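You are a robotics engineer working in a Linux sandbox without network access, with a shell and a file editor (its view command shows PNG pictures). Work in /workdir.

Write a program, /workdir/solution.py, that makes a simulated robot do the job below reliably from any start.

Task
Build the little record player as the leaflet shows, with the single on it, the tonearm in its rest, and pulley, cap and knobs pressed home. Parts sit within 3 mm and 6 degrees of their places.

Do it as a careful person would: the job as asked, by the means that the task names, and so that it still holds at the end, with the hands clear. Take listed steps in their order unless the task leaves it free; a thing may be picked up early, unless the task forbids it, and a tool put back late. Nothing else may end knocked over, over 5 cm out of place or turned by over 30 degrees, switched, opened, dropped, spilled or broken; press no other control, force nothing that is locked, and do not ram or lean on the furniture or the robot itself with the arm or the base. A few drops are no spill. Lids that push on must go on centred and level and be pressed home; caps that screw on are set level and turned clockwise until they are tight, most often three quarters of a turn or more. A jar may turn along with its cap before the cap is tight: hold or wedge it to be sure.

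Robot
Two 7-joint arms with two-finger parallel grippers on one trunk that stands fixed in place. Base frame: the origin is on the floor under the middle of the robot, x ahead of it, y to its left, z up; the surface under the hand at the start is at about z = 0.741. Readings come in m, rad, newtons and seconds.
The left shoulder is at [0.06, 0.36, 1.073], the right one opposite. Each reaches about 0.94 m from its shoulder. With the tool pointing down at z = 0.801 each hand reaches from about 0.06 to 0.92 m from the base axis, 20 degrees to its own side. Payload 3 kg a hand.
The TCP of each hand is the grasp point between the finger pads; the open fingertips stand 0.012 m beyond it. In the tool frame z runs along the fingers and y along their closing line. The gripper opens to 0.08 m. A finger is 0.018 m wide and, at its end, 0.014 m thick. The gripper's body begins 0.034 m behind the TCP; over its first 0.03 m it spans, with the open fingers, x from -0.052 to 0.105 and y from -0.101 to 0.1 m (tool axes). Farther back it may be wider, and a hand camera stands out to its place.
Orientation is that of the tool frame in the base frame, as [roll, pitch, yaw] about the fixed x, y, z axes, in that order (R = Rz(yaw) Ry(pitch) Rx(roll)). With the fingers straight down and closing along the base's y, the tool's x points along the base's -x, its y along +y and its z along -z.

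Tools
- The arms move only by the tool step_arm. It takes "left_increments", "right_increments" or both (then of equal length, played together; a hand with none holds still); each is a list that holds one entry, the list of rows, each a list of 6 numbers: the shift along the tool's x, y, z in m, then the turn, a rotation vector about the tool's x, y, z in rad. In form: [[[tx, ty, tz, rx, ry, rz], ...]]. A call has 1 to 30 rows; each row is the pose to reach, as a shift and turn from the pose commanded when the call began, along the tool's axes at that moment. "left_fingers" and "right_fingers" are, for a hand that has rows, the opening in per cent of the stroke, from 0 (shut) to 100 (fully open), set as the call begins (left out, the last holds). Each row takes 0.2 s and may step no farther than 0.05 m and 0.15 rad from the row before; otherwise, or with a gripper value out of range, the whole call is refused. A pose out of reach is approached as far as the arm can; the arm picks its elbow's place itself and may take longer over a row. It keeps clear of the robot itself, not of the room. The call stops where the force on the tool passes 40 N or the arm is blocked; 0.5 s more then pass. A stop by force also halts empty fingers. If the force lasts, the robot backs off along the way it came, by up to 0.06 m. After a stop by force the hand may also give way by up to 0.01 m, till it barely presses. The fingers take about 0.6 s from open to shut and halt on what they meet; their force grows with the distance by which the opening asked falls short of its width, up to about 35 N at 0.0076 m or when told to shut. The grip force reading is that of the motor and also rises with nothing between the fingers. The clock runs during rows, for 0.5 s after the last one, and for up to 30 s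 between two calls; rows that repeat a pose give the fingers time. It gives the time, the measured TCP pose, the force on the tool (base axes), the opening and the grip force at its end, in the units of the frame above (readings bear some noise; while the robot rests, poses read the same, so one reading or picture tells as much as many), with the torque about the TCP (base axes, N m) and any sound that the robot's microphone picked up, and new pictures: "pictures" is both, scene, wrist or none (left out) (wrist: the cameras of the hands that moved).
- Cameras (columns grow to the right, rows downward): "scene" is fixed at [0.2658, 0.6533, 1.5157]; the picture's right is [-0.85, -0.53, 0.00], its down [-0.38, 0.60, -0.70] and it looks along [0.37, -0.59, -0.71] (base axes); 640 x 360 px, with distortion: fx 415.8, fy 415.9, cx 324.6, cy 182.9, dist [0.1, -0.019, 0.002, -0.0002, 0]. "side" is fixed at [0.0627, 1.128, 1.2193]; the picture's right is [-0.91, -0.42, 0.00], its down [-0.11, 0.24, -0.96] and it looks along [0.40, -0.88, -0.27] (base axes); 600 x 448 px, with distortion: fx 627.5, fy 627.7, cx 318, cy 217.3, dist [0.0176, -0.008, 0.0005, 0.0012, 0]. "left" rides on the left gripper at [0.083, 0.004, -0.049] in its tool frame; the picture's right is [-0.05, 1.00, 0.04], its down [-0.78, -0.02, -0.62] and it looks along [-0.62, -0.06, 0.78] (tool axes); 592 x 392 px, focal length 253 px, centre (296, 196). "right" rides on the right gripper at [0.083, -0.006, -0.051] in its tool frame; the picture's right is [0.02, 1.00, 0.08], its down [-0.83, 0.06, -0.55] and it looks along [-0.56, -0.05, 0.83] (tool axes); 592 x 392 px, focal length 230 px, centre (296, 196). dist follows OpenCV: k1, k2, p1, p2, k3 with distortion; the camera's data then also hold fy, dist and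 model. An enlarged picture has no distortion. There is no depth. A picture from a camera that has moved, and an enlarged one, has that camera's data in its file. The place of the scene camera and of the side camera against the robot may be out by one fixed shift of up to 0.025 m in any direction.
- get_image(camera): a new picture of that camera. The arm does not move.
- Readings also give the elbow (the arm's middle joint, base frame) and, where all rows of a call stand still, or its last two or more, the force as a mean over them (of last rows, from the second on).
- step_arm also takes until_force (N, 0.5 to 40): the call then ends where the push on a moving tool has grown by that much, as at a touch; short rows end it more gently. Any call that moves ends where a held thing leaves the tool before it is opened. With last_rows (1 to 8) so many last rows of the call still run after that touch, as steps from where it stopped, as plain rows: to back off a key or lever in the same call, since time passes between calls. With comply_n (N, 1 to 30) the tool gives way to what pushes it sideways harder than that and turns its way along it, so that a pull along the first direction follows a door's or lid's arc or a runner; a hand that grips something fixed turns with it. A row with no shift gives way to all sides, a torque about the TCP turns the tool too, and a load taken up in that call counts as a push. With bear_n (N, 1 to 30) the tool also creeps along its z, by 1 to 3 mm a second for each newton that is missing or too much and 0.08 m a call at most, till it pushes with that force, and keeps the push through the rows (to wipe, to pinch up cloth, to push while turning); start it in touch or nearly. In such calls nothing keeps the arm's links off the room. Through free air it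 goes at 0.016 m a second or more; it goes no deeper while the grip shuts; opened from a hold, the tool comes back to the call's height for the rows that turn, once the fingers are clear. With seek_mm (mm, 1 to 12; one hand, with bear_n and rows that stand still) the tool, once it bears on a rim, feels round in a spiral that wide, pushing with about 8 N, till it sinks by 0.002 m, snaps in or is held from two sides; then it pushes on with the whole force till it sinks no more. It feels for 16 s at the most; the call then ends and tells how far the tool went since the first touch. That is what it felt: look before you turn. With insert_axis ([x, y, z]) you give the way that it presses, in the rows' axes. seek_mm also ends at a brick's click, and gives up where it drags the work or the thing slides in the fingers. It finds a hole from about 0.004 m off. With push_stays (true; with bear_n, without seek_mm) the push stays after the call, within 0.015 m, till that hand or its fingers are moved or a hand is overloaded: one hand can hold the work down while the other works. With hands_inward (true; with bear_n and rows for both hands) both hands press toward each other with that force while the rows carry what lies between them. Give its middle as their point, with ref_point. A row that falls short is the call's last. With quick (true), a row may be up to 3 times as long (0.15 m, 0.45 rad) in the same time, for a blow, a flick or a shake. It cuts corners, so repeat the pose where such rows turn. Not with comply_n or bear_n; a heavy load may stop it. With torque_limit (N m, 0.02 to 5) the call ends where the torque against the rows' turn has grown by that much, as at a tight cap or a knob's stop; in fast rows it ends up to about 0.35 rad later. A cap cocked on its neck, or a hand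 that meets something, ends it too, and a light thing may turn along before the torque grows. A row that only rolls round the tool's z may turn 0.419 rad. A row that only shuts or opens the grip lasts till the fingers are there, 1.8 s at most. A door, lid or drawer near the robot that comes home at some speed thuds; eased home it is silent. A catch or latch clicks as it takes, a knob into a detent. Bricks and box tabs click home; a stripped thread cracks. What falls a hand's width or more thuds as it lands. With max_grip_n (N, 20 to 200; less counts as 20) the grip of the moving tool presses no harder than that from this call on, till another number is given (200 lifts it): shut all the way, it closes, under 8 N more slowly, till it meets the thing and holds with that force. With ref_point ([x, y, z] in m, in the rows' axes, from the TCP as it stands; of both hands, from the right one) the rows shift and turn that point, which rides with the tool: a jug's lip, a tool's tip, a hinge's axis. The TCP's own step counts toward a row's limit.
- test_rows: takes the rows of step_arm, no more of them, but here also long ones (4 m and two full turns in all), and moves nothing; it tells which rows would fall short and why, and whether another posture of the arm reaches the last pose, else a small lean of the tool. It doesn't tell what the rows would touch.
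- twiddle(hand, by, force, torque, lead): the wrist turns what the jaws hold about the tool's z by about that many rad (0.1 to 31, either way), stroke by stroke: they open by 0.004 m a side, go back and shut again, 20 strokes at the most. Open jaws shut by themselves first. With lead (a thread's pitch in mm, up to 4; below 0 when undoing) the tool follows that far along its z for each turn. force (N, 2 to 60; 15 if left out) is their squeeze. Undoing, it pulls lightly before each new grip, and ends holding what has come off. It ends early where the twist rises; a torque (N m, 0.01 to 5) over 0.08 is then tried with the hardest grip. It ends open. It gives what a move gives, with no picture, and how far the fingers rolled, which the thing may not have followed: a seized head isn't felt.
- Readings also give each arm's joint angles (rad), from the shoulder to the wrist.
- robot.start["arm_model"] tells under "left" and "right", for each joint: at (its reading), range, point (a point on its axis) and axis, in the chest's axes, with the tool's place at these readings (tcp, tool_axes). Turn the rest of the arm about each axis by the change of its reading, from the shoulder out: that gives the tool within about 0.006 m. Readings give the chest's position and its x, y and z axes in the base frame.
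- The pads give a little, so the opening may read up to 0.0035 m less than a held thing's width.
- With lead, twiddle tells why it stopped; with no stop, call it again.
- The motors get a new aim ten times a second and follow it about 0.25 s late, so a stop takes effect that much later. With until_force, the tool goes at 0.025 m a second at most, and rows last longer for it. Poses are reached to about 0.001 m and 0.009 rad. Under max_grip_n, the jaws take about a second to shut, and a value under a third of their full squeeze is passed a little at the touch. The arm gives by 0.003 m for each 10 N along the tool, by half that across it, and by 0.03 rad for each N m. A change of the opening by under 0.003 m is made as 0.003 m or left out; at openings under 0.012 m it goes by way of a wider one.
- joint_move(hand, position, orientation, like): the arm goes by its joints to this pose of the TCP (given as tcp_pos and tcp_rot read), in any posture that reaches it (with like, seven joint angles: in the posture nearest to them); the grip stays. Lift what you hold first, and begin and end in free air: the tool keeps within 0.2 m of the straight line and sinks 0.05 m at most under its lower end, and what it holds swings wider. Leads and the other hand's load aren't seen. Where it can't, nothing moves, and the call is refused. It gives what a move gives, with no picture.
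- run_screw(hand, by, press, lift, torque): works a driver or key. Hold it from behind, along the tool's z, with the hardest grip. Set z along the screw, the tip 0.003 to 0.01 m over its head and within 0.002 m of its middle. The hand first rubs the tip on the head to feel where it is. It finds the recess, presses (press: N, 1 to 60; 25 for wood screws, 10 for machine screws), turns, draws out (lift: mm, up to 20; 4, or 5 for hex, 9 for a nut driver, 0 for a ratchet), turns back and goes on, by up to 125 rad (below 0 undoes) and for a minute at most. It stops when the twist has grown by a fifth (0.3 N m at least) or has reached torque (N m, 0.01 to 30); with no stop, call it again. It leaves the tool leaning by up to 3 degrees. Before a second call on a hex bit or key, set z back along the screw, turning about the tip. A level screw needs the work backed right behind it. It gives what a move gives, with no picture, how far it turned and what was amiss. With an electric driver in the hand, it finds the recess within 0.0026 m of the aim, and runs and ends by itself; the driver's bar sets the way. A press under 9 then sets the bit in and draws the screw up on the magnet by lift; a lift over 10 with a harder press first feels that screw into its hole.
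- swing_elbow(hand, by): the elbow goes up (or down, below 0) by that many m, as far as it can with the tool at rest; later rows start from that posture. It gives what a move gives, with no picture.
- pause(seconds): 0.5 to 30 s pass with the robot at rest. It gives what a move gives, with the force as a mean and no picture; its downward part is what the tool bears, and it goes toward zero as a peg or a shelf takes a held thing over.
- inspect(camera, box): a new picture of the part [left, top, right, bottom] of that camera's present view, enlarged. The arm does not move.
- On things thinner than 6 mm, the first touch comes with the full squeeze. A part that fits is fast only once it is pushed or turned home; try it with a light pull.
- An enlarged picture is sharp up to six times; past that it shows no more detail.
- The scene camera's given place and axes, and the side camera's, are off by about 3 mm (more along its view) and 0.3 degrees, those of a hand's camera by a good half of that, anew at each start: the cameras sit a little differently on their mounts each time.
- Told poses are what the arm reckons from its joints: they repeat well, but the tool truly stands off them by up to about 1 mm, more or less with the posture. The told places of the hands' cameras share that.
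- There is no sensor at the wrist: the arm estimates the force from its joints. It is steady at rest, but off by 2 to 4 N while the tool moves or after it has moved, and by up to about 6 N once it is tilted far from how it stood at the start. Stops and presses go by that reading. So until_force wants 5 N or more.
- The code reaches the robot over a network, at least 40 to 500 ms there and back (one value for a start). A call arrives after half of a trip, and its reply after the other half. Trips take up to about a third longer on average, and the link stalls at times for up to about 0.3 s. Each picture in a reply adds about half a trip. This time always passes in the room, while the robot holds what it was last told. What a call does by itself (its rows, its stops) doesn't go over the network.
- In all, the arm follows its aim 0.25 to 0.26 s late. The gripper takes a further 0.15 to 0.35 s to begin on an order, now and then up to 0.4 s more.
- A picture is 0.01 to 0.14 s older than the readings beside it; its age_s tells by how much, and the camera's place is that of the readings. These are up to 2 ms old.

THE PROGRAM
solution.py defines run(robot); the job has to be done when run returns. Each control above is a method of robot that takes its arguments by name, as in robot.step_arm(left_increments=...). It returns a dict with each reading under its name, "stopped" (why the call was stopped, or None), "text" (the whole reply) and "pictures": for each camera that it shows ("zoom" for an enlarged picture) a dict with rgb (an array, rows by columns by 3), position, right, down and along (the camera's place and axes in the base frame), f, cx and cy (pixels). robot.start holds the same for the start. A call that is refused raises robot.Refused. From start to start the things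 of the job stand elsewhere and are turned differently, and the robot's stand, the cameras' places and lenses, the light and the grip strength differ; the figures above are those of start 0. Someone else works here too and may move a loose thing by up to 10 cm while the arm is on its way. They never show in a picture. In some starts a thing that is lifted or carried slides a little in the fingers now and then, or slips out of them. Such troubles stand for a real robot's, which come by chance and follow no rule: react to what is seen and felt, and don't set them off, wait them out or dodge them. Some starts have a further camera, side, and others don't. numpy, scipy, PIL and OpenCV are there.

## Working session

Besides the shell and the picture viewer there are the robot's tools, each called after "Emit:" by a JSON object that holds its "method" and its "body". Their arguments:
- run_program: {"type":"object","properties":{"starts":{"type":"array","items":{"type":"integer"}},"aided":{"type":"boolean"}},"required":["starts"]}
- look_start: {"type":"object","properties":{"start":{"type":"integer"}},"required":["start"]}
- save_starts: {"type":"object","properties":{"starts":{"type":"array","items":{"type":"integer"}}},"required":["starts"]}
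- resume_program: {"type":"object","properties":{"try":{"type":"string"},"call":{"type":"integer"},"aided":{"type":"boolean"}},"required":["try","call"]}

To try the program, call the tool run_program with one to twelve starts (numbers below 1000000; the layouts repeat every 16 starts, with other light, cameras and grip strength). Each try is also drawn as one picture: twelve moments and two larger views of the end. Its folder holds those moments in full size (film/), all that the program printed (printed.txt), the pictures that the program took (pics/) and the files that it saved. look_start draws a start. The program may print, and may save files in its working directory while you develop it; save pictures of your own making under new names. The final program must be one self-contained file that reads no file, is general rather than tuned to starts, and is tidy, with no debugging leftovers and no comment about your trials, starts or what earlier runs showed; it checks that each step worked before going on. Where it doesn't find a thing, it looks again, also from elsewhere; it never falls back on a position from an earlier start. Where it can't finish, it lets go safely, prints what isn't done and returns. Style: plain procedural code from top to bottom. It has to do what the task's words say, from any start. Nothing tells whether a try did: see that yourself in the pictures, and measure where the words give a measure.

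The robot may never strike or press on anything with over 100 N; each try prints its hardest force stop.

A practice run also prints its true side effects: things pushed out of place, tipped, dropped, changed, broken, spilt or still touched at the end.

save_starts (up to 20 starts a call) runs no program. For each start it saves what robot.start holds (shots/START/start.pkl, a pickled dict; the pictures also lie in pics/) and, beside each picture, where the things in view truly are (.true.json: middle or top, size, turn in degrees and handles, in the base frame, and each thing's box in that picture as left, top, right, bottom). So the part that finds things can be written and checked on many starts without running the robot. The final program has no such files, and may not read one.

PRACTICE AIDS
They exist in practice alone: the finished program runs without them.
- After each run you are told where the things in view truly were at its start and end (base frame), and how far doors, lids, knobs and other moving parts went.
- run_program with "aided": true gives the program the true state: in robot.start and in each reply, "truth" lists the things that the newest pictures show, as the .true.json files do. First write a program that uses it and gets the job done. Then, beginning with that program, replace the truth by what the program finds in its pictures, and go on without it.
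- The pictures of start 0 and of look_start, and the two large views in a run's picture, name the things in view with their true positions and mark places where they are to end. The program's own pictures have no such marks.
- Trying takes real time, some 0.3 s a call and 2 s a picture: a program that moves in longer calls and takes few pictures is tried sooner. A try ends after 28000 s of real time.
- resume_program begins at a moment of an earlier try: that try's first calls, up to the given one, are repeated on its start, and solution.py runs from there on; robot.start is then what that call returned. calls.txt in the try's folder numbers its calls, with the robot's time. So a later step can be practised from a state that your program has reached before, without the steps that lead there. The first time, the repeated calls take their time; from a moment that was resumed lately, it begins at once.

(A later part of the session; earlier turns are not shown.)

```bash
cd /workdir && sed -n 1,620p solution.py
```

```text
"""Builds the record player in the leaflet's order.

Every part is found by laying its outline over pictures from the hand cameras. It is then gripped,
measured again in the fingers, lowered onto its pin by feel and looked at in its seat.
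Outlines are in the kit's nominal millimetres; all else is in metres, with poses as 4 x 4 frames.
"""
import itertools

import cv2
import numpy as np
from scipy.optimize import least_squares
from scipy.spatial.transform import Rotation

UP = np.array([0.0, 0.0, 1.0])
SIDES = {'left': 1, 'right': -1}

# What has been measured so far in this run: readings, cameras, the kit's scale and where things are.
WORLD = {}


# ---------------------------------------------------------------- frames

def first(items):
    return items[0]


def unit(vector):
    return vector / (np.linalg.norm(vector, axis=-1, keepdims=True) + 1e-12)


def wrapped(angle):
    return (angle + np.pi) % (2 * np.pi) - np.pi


def circling(count, span=2 * np.pi):
    return np.arange(count) * span / count


def turn(vector):
    return cv2.Rodrigues(np.array(vector, float))[0]


def yawed(angle):
    return turn(UP * angle)


def frame(place=(0, 0, 0), axes=np.eye(3)):
    pose = np.eye(4)
    pose[:3, :3], pose[:3, 3] = axes, place
    return pose


def shifted(pose, by):
    return frame(pose[:3, 3] + by, pose[:3, :3])


def placed(pose, points):
    return np.asarray(points) @ pose[:3, :3].T + pose[:3, 3]


def relative(base, pose):
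    return np.linalg.solve(base, pose)


def apart(one, other):
    """Distance between two poses, seen from above."""
    return np.linalg.norm(one[:2, 3] - other[:2, 3])


def tilt(pose):
    return np.arccos(np.clip(pose[2, 2], -1, 1))


def heading(pose):
    return np.arctan2(-pose[0, 1], pose[1, 1])


def pointing(yaw, lean=0.0):
    """Tool axes with the fingers down; at yaw 0 the camera looks ahead, and a lean over 0 raises it."""
    return yawed(yaw) @ np.diag([-1.0, 1.0, -1.0]) @ turn([0, lean, 0])


# ---------------------------------------------------------------- the kit

def circle(radius, z, at=(0, 0)):
    return [('circle', (*at, z), radius)]


def lathe(outside, bore=(), at=(0, 0)):
    """A turned body from the (radius, height) points of its outside and of its bore."""
    items = []
    for sort, points in (('cone', outside), ('hole', bore)):
        items += [('circle', (*at, z), r) for r, z in points]
        items += [(sort, (*at, z0), (*at, z1), r0, r1) for (r0, z0), (r1, z1) in zip(points, points[1:]) if z1 > z0]
    return items


def pin(at, radius, height, tip, collar=None):
    foot = [(collar[0], 0), collar, (radius, collar[1])] if collar else [(radius, 0)]
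    return lathe(foot + [(radius, height - tip), (radius - tip, height)], at=at)


def polygon(points):
    return [('line', a, b) for a, b in zip(points, points[1:] + points[:1])]


def rectangle(x0, y0, x1, y1, z):
    return polygon([(x0, y0, z), (x1, y0, z), (x1, y1, z), (x0, y1, z)])


def prism(profile, y0, y1):
    front, back = ([(x, y, z) for x, z in profile] for y in (y0, y1))
    return polygon(front) + polygon(back) + [('line', a, b) for a, b in zip(front, back)]


def block(x0, y0, z0, x1, y1, z1):
    return [('box', (x0, y0, z0), (x1, y1, z1))] + prism([(x0, z0), (x1, z0), (x1, z1), (x0, z1)], y0, y1)


def repeated(items, count):
    return [(sort, *(yawed(angle) @ p for p in points)) for angle in circling(count) for sort, *points in items]


def along(a, b, gap):
    count = int(np.clip(round(np.linalg.norm(b - a) / gap), 1, 60))
    return a + np.outer((np.arange(count) + 0.5) / count, b - a), np.tile(unit(b - a), (count, 1))


def around(count):
    return np.c_[np.cos(circling(count)), np.sin(circling(count)), np.zeros(count)]


def shape(items, gap=1.5):
    """Edge points with their tangents, the solids that hide them, and convex lumps for the height map."""
    strokes, solids, hulls = [], [], []
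    for sort, *data in items:
        data = [np.asarray(d, float) for d in data]
        if sort == 'circle':
            ring = around(int(np.clip(6.3 * data[1] / gap, 8, 120)))
            strokes.append((data[0] + data[1] * ring, np.cross(UP, ring)))
        if sort == 'line':
            strokes.append(along(*data, gap))
        if sort in ('cone', 'hole', 'box'):
            solids.append((sort, *data))
        if sort == 'cone':
            ring = around(16) if data[0][2] != data[1][2] else around(16)[:, [0, 2, 1]]
            hulls.append(np.vstack([data[0] + data[2] * ring, data[1] + data[3] * ring]))
        if sort == 'box':
            hulls.append(np.array(list(itertools.product(*zip(*data)))))
        if sort == 'lump':
            hulls.append(np.array(data))
    points, tangents = map(np.vstack, zip(*strokes))
    return {'points': points, 'tangents': tangents, 'solids': solids, 'lumps': hulls, 'gap': gap}


def leaflet(half):
    """A page that leans back from the middle of its foot, with steps under it for the height map."""
    edges = polygon([(-half, 120, 165), (-half, 0, 0), (half, 0, 0), (half, 120, 165)])[:3]
    steps = [('lump', *itertools.product((-half - 12, half + 12), (10 * k - 10, 230), [14 * k + 14]))
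             for k in range(22)]
    return shape(edges + steps, 4)


LEAFLETS = {f'leaflet {half}': leaflet(half) for half in range(190, 260, 6)}

# The board carries the stands of the tonearm and the single.
SHAPES = {
    **LEAFLETS,
    'board': shape(rectangle(-410, -165, 410, 165, 0) + rectangle(-406, -161, 406, 161, 0)
                   + [('box', (-410, -165, -10), (410, 165, 0)), ('box', (-61, -134, 0), (-53, -106, 17))]
                   + pin((35, -120), 2.5, 21, 0.5, (9.5, 13)) + pin((290, 55), 18, 42, 2, (30, 35)), 6),
    'plinth': shape(rectangle(-140, -105, 140, 105, 0) + [('box', (-145, -110, -46), (145, 110, 0))]
                    + circle(25, 0, (-40, 0)) + pin((-40, 0), 3.5, 39.6, 1.9) + pin((105.4, 65.5), 3, 53, 1.2)
                    + pin((31.6, 71.8), 2.5, 21, 1, (6, 8)) + pin((54.7, 75), 2, 14, 0.9, (4.7, 3))
                    + pin((52.3, -86), 3, 12.8, 1.2, (5.8, 2.2)) + pin((-120, -86), 3, 12.8, 1.2, (5.8, 2.2))
                    + block(93.1, -34.2, 0, 117.6, -15.5, 7.2) + rectangle(95.9, -31.3, 114.8, -18.3, 7.2)),
    'ring': shape(lathe([(12, -3.6), (12, 3.5), (11.6, 4)], [(3.85, -3.2), (3.85, 3), (4.85, 4)])),
    'pulley': shape(lathe([(6.45, -9.5), (7.05, -8.9), (7.05, 8.9), (6.45, 9.5)],
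                          [(3.1, -9.5), (2.1, -8.5), (2.1, 2.5)]) + circle(7, 2.5)),
    'idler': shape(lathe([(15, -4.6), (15, 4.4), (14.6, 5)], [(2.85, -5), (2.85, 3.8), (4.05, 5)]) + circle(10.5, 5.1)),
    'platter': shape(circle(84.6, 8) + circle(83.3, 8) + circle(76.9, 8) + circle(75.4, 8)
                     + lathe([(15.7, -8), (15.7, 8)], [(3.9, -8), (3.9, 8)])
                     + repeated(rectangle(15, -6, 75, 6, -2)[::2], 3)
                     + repeated([('lump', (15, -6, -2), (75, -6, -2), (75, 6, -2), (15, 6, -2))], 3)
                     + repeated([('lump', (75, -10, 8), (85, -11, -8), (85, 11, -8), (75, 10, 8))], 24), 3),
    'adaptor': shape(lathe([(18.7, -6.5), (18.7, 2.5), (15.5, 6.5)], [(3.85, -6.5), (3.85, 6.5)])),
    'single': shape(lathe([(87.4, -1), (87.4, 1)], [(19.15, -1), (19.15, 1)]) + circle(45.1, 1.1), 3),
    'rest': shape(prism([(-9, -20), (9, -20), (9, 20), (6.8, 20), (4, 16), (4, 13), (-4, 13), (-4, 16), (-6.8, 20),
                         (-9, 20)], -6, 6)
                  + [('box', (-9, -6, -20), (9, 6, 13))]
                  + [('box', (x0, -6, 13), (x1, 6, z)) for x0, x1, z in
                     ((-9, -4, 16), (-9, -5.4, 18), (-9, -6.8, 20), (4, 9, 16), (5.4, 9, 18), (6.8, 9, 20))]),
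    'pillar': shape(lathe([(10.55, -15), (11, -14.5), (11, 14.5), (10.55, 15)],
                          [(4.35, -15), (3.35, -14), (3.35, 14), (4.35, 15)])),
    'tonearm': shape(lathe([(9.85, -6.8), (9.85, 6.8)], [(3.3, -6.8), (3.3, 6.8)])
                     + lathe([(9.55, -3.2), (9.55, 3.2), (2.5, 3.2), (2.5, 14), (1.5, 15.1)], at=(0, 33))
                     + [('cone', (0, -127, 0), (0, -9.5, 0), 3.3, 3.3), ('cone', (0, 9.5, 0), (0, 24, 0), 3.3, 3.3)]
                     + block(-7.5, -155, -0.4, 7.5, -126.8, 3) + rectangle(7.5, -146.3, 19.5, -142.5, 3.2)[:3]
                     + [('box', (-5, -153, -9), (5, -133.5, -0.4))] + rectangle(-5, -153, 5, -133.5, -9)),
    'cap': shape(lathe([(8, -7.7), (8, 4.9), (5, 8)], [(4.2, -7.7), (3.1, -6.8), (3.1, 2)]) + circle(8, 3)),
    'weight': shape(lathe([(8.6, -7), (9.05, -6.5), (9.05, 6.5), (8.6, 7)],
                          [(3.8, -7), (2.8, -6), (2.8, 6), (3.8, 7)])),
    'knob': shape(lathe([(10.9, -8), (10.9, 7), (10, 8)], [(4.2, -8), (3.1, -7), (3.1, 3)]) + circle(7.8, 8.25)),
}

# Per part: width between the fingers, low and high end of the band to grip, its foot, and the top of what it goes on.
# The last three are pieces of the tonearm by which it can be gripped.
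SIZES = {
    'ring': (24, -4, 4, -4, 39.6), 'pulley': (14, -9.5, 9.5, -9.5, 14), 'idler': (30, -5, 5, -5, 21),
    'platter': (31.4, -1.5, 8, -8, 39.6), 'adaptor': (37.4, -6.5, 2.5, -6.5, 39.6), 'single': (69, -1, 1, -1, 39.6),
    'rest': (12, -20, 13, -20, 8), 'pillar': (22, -15, 15, -15, 53), 'tonearm': (19.5, -6.8, 6.8, -6.8, 53),
    'cap': (16, -8, 5, -8, 53), 'weight': (18, -7, 7, -7, 52), 'knob': (22, -8, 7, -8, 12.8),
    'rod': (6.6, -9, 0, -3.3, 53), 'hub': (17.5, -7, 7, -7, 53), 'stud': (5, 6.5, 14, -3.2, 53),
}

# The leaflet's order, with each part's middle in the plinth's frame.
STEPS = [
    ('ring', (-40, 0, 4)), ('pulley', (54.7, 75, 12.8)),
    ('idler', (31.6, 71.8, 13.5)),
    ('platter', (-40, 0, 16)),
    ('adaptor', (-40, 0, 30.5)),
    ('single', (-40, 0, 25)),
    ('rest', (105.4, -24.8, 20)), ('pillar', (105.4, 65.5, 15)),
    ('tonearm', (105.4, 65.5, 37)),
    ('cap', (105.4, 65.5, 52.3)), ('weight', (105.4, 98.7, 46.5)),
    ('knob', (-120, -86, 10.2)), ('knob', (52.3, -86, 10.2)),
]
PRESSED = ('pulley', 'cap', 'knob')
EITHER_WAY_UP = ('ring', 'pillar', 'weight')

# Small parts' colours against the grey felt: ranges of log brightness, log red to green and log green to blue.
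COLOURS = {
    'ring': [(0.1, 1.5), (-0.2, 0.2), (-0.2, 0.2)], 'pulley': [(-0.3, 1.1), (-0.1, 0.45), (0.2, 2.0)],
    'idler': [(-1.5, 0.2), (-0.2, 0.2), (-0.2, 0.2)], 'adaptor': [(0.1, 1.3), (-0.05, 0.5), (0.45, 5.0)],
    'rest': [(-0.7, 0.9), (0.55, 5.0), (-0.4, 5.0)], 'pillar': [(-2.0, -0.25), (-0.5, 0.25), (-0.2, 0.3)],
    'cap': [(-0.6, 0.7), (-0.4, 0.25), (-0.2, 0.2)], 'weight': [(-0.3, 1.2), (-0.1, 0.5), (0.15, 2.0)],
    'knob': [(-0.1, 1.3), (-0.15, 0.3), (0.0, 1.1)],
}
ROD_COLOUR = [(0.35, 1.3), (-0.12, 0.04), (-0.16, 0.04)]


# ---------------------------------------------------------------- height map

MAP_CORNER, MAP_CELL, MAP_SIZE = np.array([0.0, -0.9]), 0.0015, (800, 1200)


def cells(points):
    index = np.rint((points[..., :2] - MAP_CORNER) / MAP_CELL).astype(np.int32)
    return np.clip(index, 0, np.array(MAP_SIZE, np.int32) - 1)


def height_at(heights, points):
    index = cells(points)
    return heights[index[..., 0], index[..., 1]]


def lumps(kind, pose):
    return [placed(pose, WORLD['scale'] * lump) for lump in SHAPES[kind]['lumps']]


def height_map(*left_out):
    """The top of whatever is known to stand at each spot of the table."""
    heights = np.full(MAP_SIZE, WORLD['table'], np.float32)
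    standing = [thing for thing in WORLD['things'] if all(thing is not other for other in left_out)]
    for lump in sorted((lump for t in standing for lump in lumps(t['kind'], t['pose'])), key=lambda p: p[:, 2].max()):
        cv2.fillConvexPoly(heights, cv2.convexHull(cells(lump)[:, ::-1].copy()), float(lump[:, 2].max()))
    return heights


def widened(heights, margin):
    size = 2 * round(margin / MAP_CELL) + 1
    return cv2.dilate(heights, cv2.getStructuringElement(cv2.MORPH_ELLIPSE, (size, size)))


def sunk(heights, points):
    """How far the deepest of these points lies under the map; below 0 they are all clear of it."""
    return (height_at(heights, points) - points[..., 2]).max()


def the(kind):
    return next(thing for thing in WORLD['things'] if thing['kind'] == kind)


def extent(thing):
    return placed(thing['pose'], WORLD['scale'] * SHAPES[thing['kind']]['points'])


# ---------------------------------------------------------------- outlines in pictures

RAY_STEPS = np.array([0.4, 0.9, 1.6, 2.6, 4, 6, 8.5, 11.5, 15, 19, 24, 30, 38, 48, 60])


def within(solids, points):
    solid, hollow = np.zeros((2,) + points.shape[:-1], bool)
    for sort, a, b, *radii in solids:
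        if sort == 'box':
            solid |= ((points > a + 0.06) & (points < b - 0.06)).all(-1)
            continue
        length = np.linalg.norm(b - a)
        height = (points - a) @ ((b - a) / length)
        out = np.sqrt(np.maximum(((points - a) ** 2).sum(-1) - height ** 2, 0))
        out -= radii[0] + (radii[1] - radii[0]) * height / length
        if sort == 'cone':
            solid |= (height > 0) & (height < length) & (out < -0.06)
        else:
            hollow |= (height > -0.01) & (height < length + 0.01) & (out < 0.06)
    return solid & ~hollow


def outline(kind, pose, eye):
    """Edge and silhouette points of a thing that it does not hide itself, with their tangents, in its own frame."""
    model = SHAPES[kind]
    eye = (eye - pose[:3, 3]) @ pose[:3, :3] / WORLD['scale']
    strokes = [(model['points'], model['tangents'])]
    for sort, a, b, *radii in model['solids']:
        length = np.linalg.norm(b - a)
        if sort != 'cone' or length < 1.4:
            continue
        axis = (b - a) / length
        height = (eye - a) @ axis
        out = eye - a - height * axis
        cosine = (radii[0] + (radii[1] - radii[0]) * height / length) / (np.linalg.norm(out) + 1e-9)
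        if abs(cosine) < 0.9:
            for way in (turn(axis * side * np.arccos(cosine)) @ unit(out) for side in (-1, 1)):
                strokes.append(along(a + radii[0] * way, b + radii[1] * way, model['gap']))
    points, tangents = map(np.vstack, zip(*strokes))
    rays = unit(eye - points)
    seen = ~within(model['solids'], points[:, None] + rays[:, None] * RAY_STEPS[:, None]).any(1)
    seen &= np.abs((rays * tangents).sum(1)) < 0.97
    return WORLD['scale'] * points[seen], tangents[seen]


def project(view, points):
    local = (points - view['pose'][:3, 3]) @ view['pose'][:3, :3]
    return view['centre'] + view['f'] * local[..., :2] / np.maximum(local[..., 2:], 0.005)


def sample(image, spots):
    rows = spots.reshape(-1, spots.shape[-2], 2).astype(np.float32)
    values = cv2.remap(image, rows, None, cv2.INTER_LINEAR, borderMode=cv2.BORDER_REPLICATE)
    return values.reshape(spots.shape[:-1] + image.shape[2:])


def blurred(view, sigma):
    """The picture with its dark tones spread, so that edges in shadow count as well."""
    sigma = round(float(sigma), 1)
    if sigma not in view['blurs']:
        view['blurs'][sigma] = cv2.GaussianBlur(20 * cv2.sqrt(view['rgb'] + np.float32(12)), (0, 0), sigma)
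    return view['blurs'][sigma]


def hidden(eye, points, heights):
    rays, blocked = unit(eye - points), False
    for step in RAY_STEPS[4:] / 1000:
        ahead = points + step * rays
        blocked = blocked | (height_at(heights, ahead) > ahead[..., 2] + 0.001)
    return blocked


def in_sight(view, points, heights):
    """Which points are in the picture, and neither behind the fingers nor behind a thing of the height map."""
    seen = sample(view['open'], project(view, points)) > 250
    return seen if heights is None else seen & ~hidden(view['pose'][:3, 3], points, heights)


def drawn(view, kind, pose, heights):
    """A thing's visible outline: the points in its frame, and their spots and normals in the picture."""
    points, tangents = outline(kind, pose, view['pose'][:3, 3])
    seen = in_sight(view, placed(pose, points), heights)
    spots = project(view, placed(pose, points[seen]))
    ways = unit(project(view, placed(pose, points[seen] + 1e-4 * tangents[seen])) - spots)
    return points[seen], spots, ways[:, ::-1] * [-1, 1], seen.mean()


def edge_field(image):
    """Each pixel's edge direction as a doubled angle, with a length from 0 (plain) to 1 (a clear edge)."""
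    dx, dy = (cv2.Scharr(image, cv2.CV_32F, *order, scale=1 / 32) for order in ((1, 0), (0, 1)))
    xx, xy, yy = (np.einsum('ijk,ijk->ij', a, b) for a, b in ((dx, dx), (dx, dy), (dy, dy)))
    grain = np.float32(2 + 4 * np.percentile((xx + yy)[::4, ::4], 40))
    contrast = 0.85 * (xx + yy) + 0.3 * cv2.GaussianBlur(xx + yy, (0, 0), 2.5) + grain
    return np.dstack([xx - yy, 2 * xy]) / contrast[..., None]


def agreement(kind, pose, views, heights=None):
    """How well the pictures show this outline, from about 0 (by chance) to 1; edges of all directions count alike."""
    total, weight = 0.0, 0.0
    for view in views:
        _, spots, normals, share = drawn(view, kind, pose, heights)
        if len(spots) > 3:
            doubled = np.c_[normals[:, 0] ** 2 - normals[:, 1] ** 2, 2 * normals[:, 0] * normals[:, 1]]
            support = (sample(view['edges'], spots) * doubled).sum(1)
            total += share * np.average(support, weights=1.1 - doubled @ doubled.mean(0))
            weight += share
    return total / max(weight, 0.03 if kind in ('board', 'plinth') else 0.2 * len(views))


def nearest_edges(view, spots, normals, width):
    """For each spot, the clearest edge within width pixels along its normal, and how clear that is."""
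    step = max(0.5, width / 12)
    sigma = max(0.8, 1.2 * step)
    offsets = np.arange(-np.ceil(width / step) - 2, np.ceil(width / step) + 2.1) * step
    beside = np.array([-1.8, 0, 1.8])[:, None, None] * sigma * (normals[:, ::-1] * [1, -1])[:, None, None]
    profile = sample(blurred(view, sigma), spots[:, None, None] + offsets[:, None] * normals[:, None, None] + beside)
    profile = profile.mean(1)
    slope = np.linalg.norm(profile[:, 2:] - profile[:, :-2], axis=2) / (2 * step) * np.hypot(sigma, 0.7)
    before, here, after = slope[:, :-2], slope[:, 1:-1], slope[:, 2:]
    clear = here ** 2 / (here ** 2 + 25) * np.sqrt(here / (here.max(1, keepdims=True) + 1e-6))
    clear *= (here >= before) & (here > after)
    best = np.arange(len(spots)), (clear * np.exp(-1.5 * (offsets[2:-2] / width) ** 2)).argmax(1)
    fraction = np.clip(0.5 * (after - before)[best] / np.maximum((2 * here - before - after)[best], 1e-6), -1, 1)
    return spots + (offsets[2:-2][best[1]] + step * fraction)[:, None] * normals, clear[best]


def fit(kind, pose, views, reach, play, heights=None):
    """Moves an outline onto the pictures' edges from up to reach away.

    play tells how far the pose may be off: three shifts and three turns, in the base's axes.
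    """
    change, stiffness = np.zeros(6), np.diag(np.maximum(play, 1e-6) ** -2.0)
    fitted = pose
    for span in np.geomspace(reach, 0.0006, 4 + int(reach > 0.0025) + 2 * int(reach > 0.006)):
        slopes, errors, weights = [], [], []
        for view in views:
            points, spots, normals, _ = drawn(view, kind, fitted, heights)
            if len(points) < 4:
                continue
            points = placed(fitted, points)
            width = max(span * view['f'] / np.median((points - view['pose'][:3, 3]) @ view['pose'][:3, 2]), 2.0)
            found, clear = nearest_edges(view, spots, normals, width)
            motions = list(np.eye(3)) + [np.cross(axis, points - fitted[:3, 3]) for axis in np.eye(3)]
            moved = np.stack([project(view, points + 1e-6 * motion) - spots for motion in motions], 1) / 1e-6
            slopes.append((moved * normals[:, None]).sum(2) / (0.3 * width))
            errors.append(((spots - found) * normals).sum(1) / (0.3 * width))
            weights.append(0.2 * clear)
        if not slopes:
            break
        slopes, errors, weights, step = np.vstack(slopes), np.concatenate(errors), np.concatenate(weights), np.zeros(6)
        for power in (1, 1, 2, 2, 2, 2):
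            trust = weights / (1 + (errors + slopes @ step) ** 2) ** power
            pull = slopes.T @ (trust * errors) + stiffness @ change
            step = -np.linalg.solve(slopes.T * trust @ slopes + stiffness, pull)
        change += step
        fitted = frame(pose[:3, 3] + change[:3], turn(change[3:]) @ pose[:3, :3])
    return fitted


def best_fit(kind, poses, views, reach, play, heights=None):
    """The best of the fits from several poses, as (agreement, pose)."""
    poses = [fit(kind, pose, views, reach, play, heights) for pose in poses]
    return max(((agreement(kind, pose, views, heights), pose) for pose in poses), key=first)


def sweep(view, guesses, half, cell, heights=None):
    """Slides outlines, given as (kind, pose) over one spot, up to half to each side of it.

    Returns for each a map of its agreement by shift in x and y, and a map of the share of it that is in sight.
    """
    eye, centre = view['pose'][:3, 3], guesses[0][1][:3, 3]
    stencils = []
    for kind, pose in guesses:
        points, tangents = outline(kind, pose, eye)
        ends = placed(pose, np.stack([points, points + 1e-4 * tangents])) - eye
        ends = ((eye + ends * (centre[2] - eye[2]) / ends[..., 2:] - centre) / cell)[..., :2]
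        stencils.append((np.rint(ends[0]).astype(int), unit(ends[1] - ends[0])))
    margin = max(np.abs(spots).max() for spots, _ in stencils)
    steps = cell * np.arange(-round(half / cell) - margin, round(half / cell) + margin + 1)
    grid = centre + np.dstack(np.meshgrid(steps, steps, [0.0], indexing='ij'))
    sigma = max(0.7, 0.8 * cell * view['f'] / np.linalg.norm(centre - eye))
    seen = in_sight(view, grid, heights).astype(np.float32)
    field = edge_field(sample(blurred(view, sigma), project(view, grid))) * seen[..., None]
    maps = []
    for spots, ways in stencils:
        stencil = np.zeros((2 * margin + 1, 2 * margin + 1, 3), np.float32)
        values = np.c_[ways[:, 0] ** 2 - ways[:, 1] ** 2, -2 * ways[:, 0] * ways[:, 1], np.ones(len(ways))]
        np.add.at(stencil, tuple((spots + margin).T), values / len(ways))
        maps.append((cv2.matchTemplate(field, stencil[..., :2].copy(), cv2.TM_CCORR),
                     cv2.matchTemplate(seen, stencil[..., 2].copy(), cv2.TM_CCORR)))
    return np.array(maps).swapaxes(0, 1)


# ---------------------------------------------------------------- arms

def lattice(xs, ys, zs):
    return np.array(list(itertools.product(xs, ys, zs)), float)


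# Sections of a finger in the tool's frame (mm): z, half width, and inner and outer face from the pad's face.
FINGER = np.array([(-35, 10.5, 10, 26), (-24, 10.5, 10, 26), (-7.5, 9, 8, 14.5), (-6.5, 9, 0, 14.5), (8, 9, 0, 14.5),
                   (12, 6, 0, 14.5)])

# The rest of the hand, a little enlarged: its body, the box behind it, the camera and the wrist.
HAND = np.vstack([
    lattice(range(-21, 22, 7), range(-105, 106, 7), [-31]), lattice([-33, 33], range(-105, 106, 7), [-50]),
    lattice(range(-55, -26, 7), range(-21, 22, 7), [-40]),
    lattice([78, 85, 92], range(-35, 36, 7), [-41]), lattice([108], range(-35, 36, 7), [-62]),
    130 * around(36) - 165 * UP, 150 * around(36) - 205 * UP,
]) / 1000


def finger_points(width, levels, across):
    sections = np.stack([np.interp(levels, FINGER[:, 0], column) for column in FINGER.T], 1)
    one = np.vstack([lattice(np.linspace(-half, half, across), 500 * width + np.linspace(inner, outer, across), [z])
                     for z, half, inner, outer in sections]) / 1000
    return one, one * [1, -1, 1]


def hand_points(width):
    return np.vstack([*finger_points(width, [12, 10, 8, 3, -2, -7, -12, -18, -24], 4), HAND])


def tool(hand):
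    now = WORLD['now']
    return frame(now[f'{hand}_tcp_pos'], Rotation.from_euler('xyz', now[f'{hand}_tcp_rot']).as_matrix())


def opening(hand):
    return WORLD['now'][f'{hand}_gripper_width']


def empty(hand):
    return opening(hand) < 0.002


def overloaded():
    return 'passed its limit' in WORLD['now']['text']


def difference(start, end):
    """The shift and turn from one pose to another, along the first one's axes."""
    change = relative(start, end)
    return np.r_[change[:3, 3], Rotation.from_matrix(change[:3, :3]).as_rotvec()]


def near(one, other, shift, angle):
    change = difference(one, other)
    return np.linalg.norm(change[:3]) < shift and np.linalg.norm(change[3:]) < angle


def blend(start, end, share):
    change = share * difference(start, end)
    return start @ frame(change[:3], turn(change[3:]))


def bearing(hand, place):
    return np.arctan2(*(place - WORLD['shoulder'][hand])[1::-1])


def stretch(hand, pose):
    """The way from an arm's shoulder to its wrist at a tool pose."""
    arm = pose[:3, 3] - 0.207 * pose[:3, 2] - WORLD['shoulder'][hand]
    return arm - 0.088 * pose[:3, :3] @ unit(arm @ pose[:3, :3] * [1, 1, 0])


def spare_reach(hand, pose):
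    """How far a tool pose is from the ends of the arm's stretch and of the wrist's bend and roll."""
    wrist = stretch(hand, pose)
    x, y, _ = (pose[:3, 3] - WORLD['shoulder'][hand]) @ pose[:3, :3]
    span, outward = np.linalg.norm(wrist), unit(wrist * [1, 1, 0])
    forearm = np.arccos(np.clip((span ** 2 + 0.0476) / (0.786 * span), -1, 1)) + 0.21 - np.arcsin(wrist[2] / span)
    bend = np.arctan2(-pose[2, 2], pose[:3, 2] @ outward) - forearm
    sideways = abs(np.cross(outward, pose[:3, 2])[2])
    roll = abs(wrapped(np.arctan2(-y, -x) + SIDES[hand] * np.pi / 4)) + np.arctan2(sideways, 0.6 + max(bend, 0))
    return min(0.719 - span, span - 0.22, 0.1 * (2.8 - roll), 0.1 * (bend + 0.45))


def drawn_in(hand, pose):
    """A tool pose, moved toward the shoulder as far as the arm needs to reach it."""
    wrist = stretch(hand, pose)
    return shifted(pose, -unit(wrist * [1, 1, 0]) * max(np.linalg.norm(wrist) - 0.712, 0))


def strain(hand, *poses):
    """A cost that is 0 well within reach and prohibitive beyond it, or where this hand has fallen short before."""
    spare = min(spare_reach(hand, pose) for pose in poses)
    missed = any(who == hand and apart(pose, miss) < 0.04 and near(pose, miss, 0.08, 0.3)
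                 for who, miss in WORLD['misses'] for pose in poses)
    return 100 * (spare < 0.003 or missed) + 40 * max(0.04 - spare, 0)


def aim(hand):
    """The pose that a hand was last told to take; its joints stick a little short of it."""
    return WORLD['aim'][hand]


def follow(robot, hand, path, step=0.04, width=None, **options):
    """Takes a hand through these poses; tells whether it got to the end unhindered."""
    poses = [aim(hand)]
    for pose in path:
        count = 1 + int((np.linalg.norm(difference(poses[-1], pose).reshape(2, 3), axis=1) / [step, 0.125]).max())
        poses += [blend(poses[-1], pose, (k + 1) / count) for k in range(count)]
    if width is not None:
        options[f'{hand}_fingers'] = float(min(width / 0.0008, 100))
    for done in range(1, len(poses), 28):
        rows = poses[done:done + 28]
        options[f'{hand}_increments'] = [[difference(aim(hand), pose).round(6).tolist() for pose in rows]]
        WORLD['now'] = robot.step_arm(**options)
        WORLD['snapped'] |= 'heard: snap' in WORLD['now']['text']
        free = not WORLD['now']['stopped'] and near(tool(hand), rows[-1], 0.008, 0.022)
        WORLD['calm'][hand] = WORLD['calm'][hand] + 1 if free and 'bear_n' not in options else 0
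        WORLD['aim'][hand] = blend(rows[-1], tool(hand), np.clip(1 / (WORLD['calm'][hand] + 0.5), 0.15, 1))
        if 'left the tool' in WORLD['now']['text']:
            WORLD['now'] = robot.pause(seconds=2)
        if not free:
            return False
    return True


def set_fingers(robot, hand, width):
    follow(robot, hand, [aim(hand)] * 2, width=width, max_grip_n=30)


def parked(hand):
    place = WORLD['shoulder'][hand] + yawed(0.5 * SIDES[hand]) @ [0.42, 0, 0.02]
    return frame(place, pointing(0.5 * SIDES[hand]))


def route(hand, goal):
    """A way round the shoulder, as low as the things on the table allow, that keeps the wrist within its roll."""
    start, shoulder, held = aim(hand), WORLD['shoulder'][hand], WORLD['held']
    ends, leans = [], []
```

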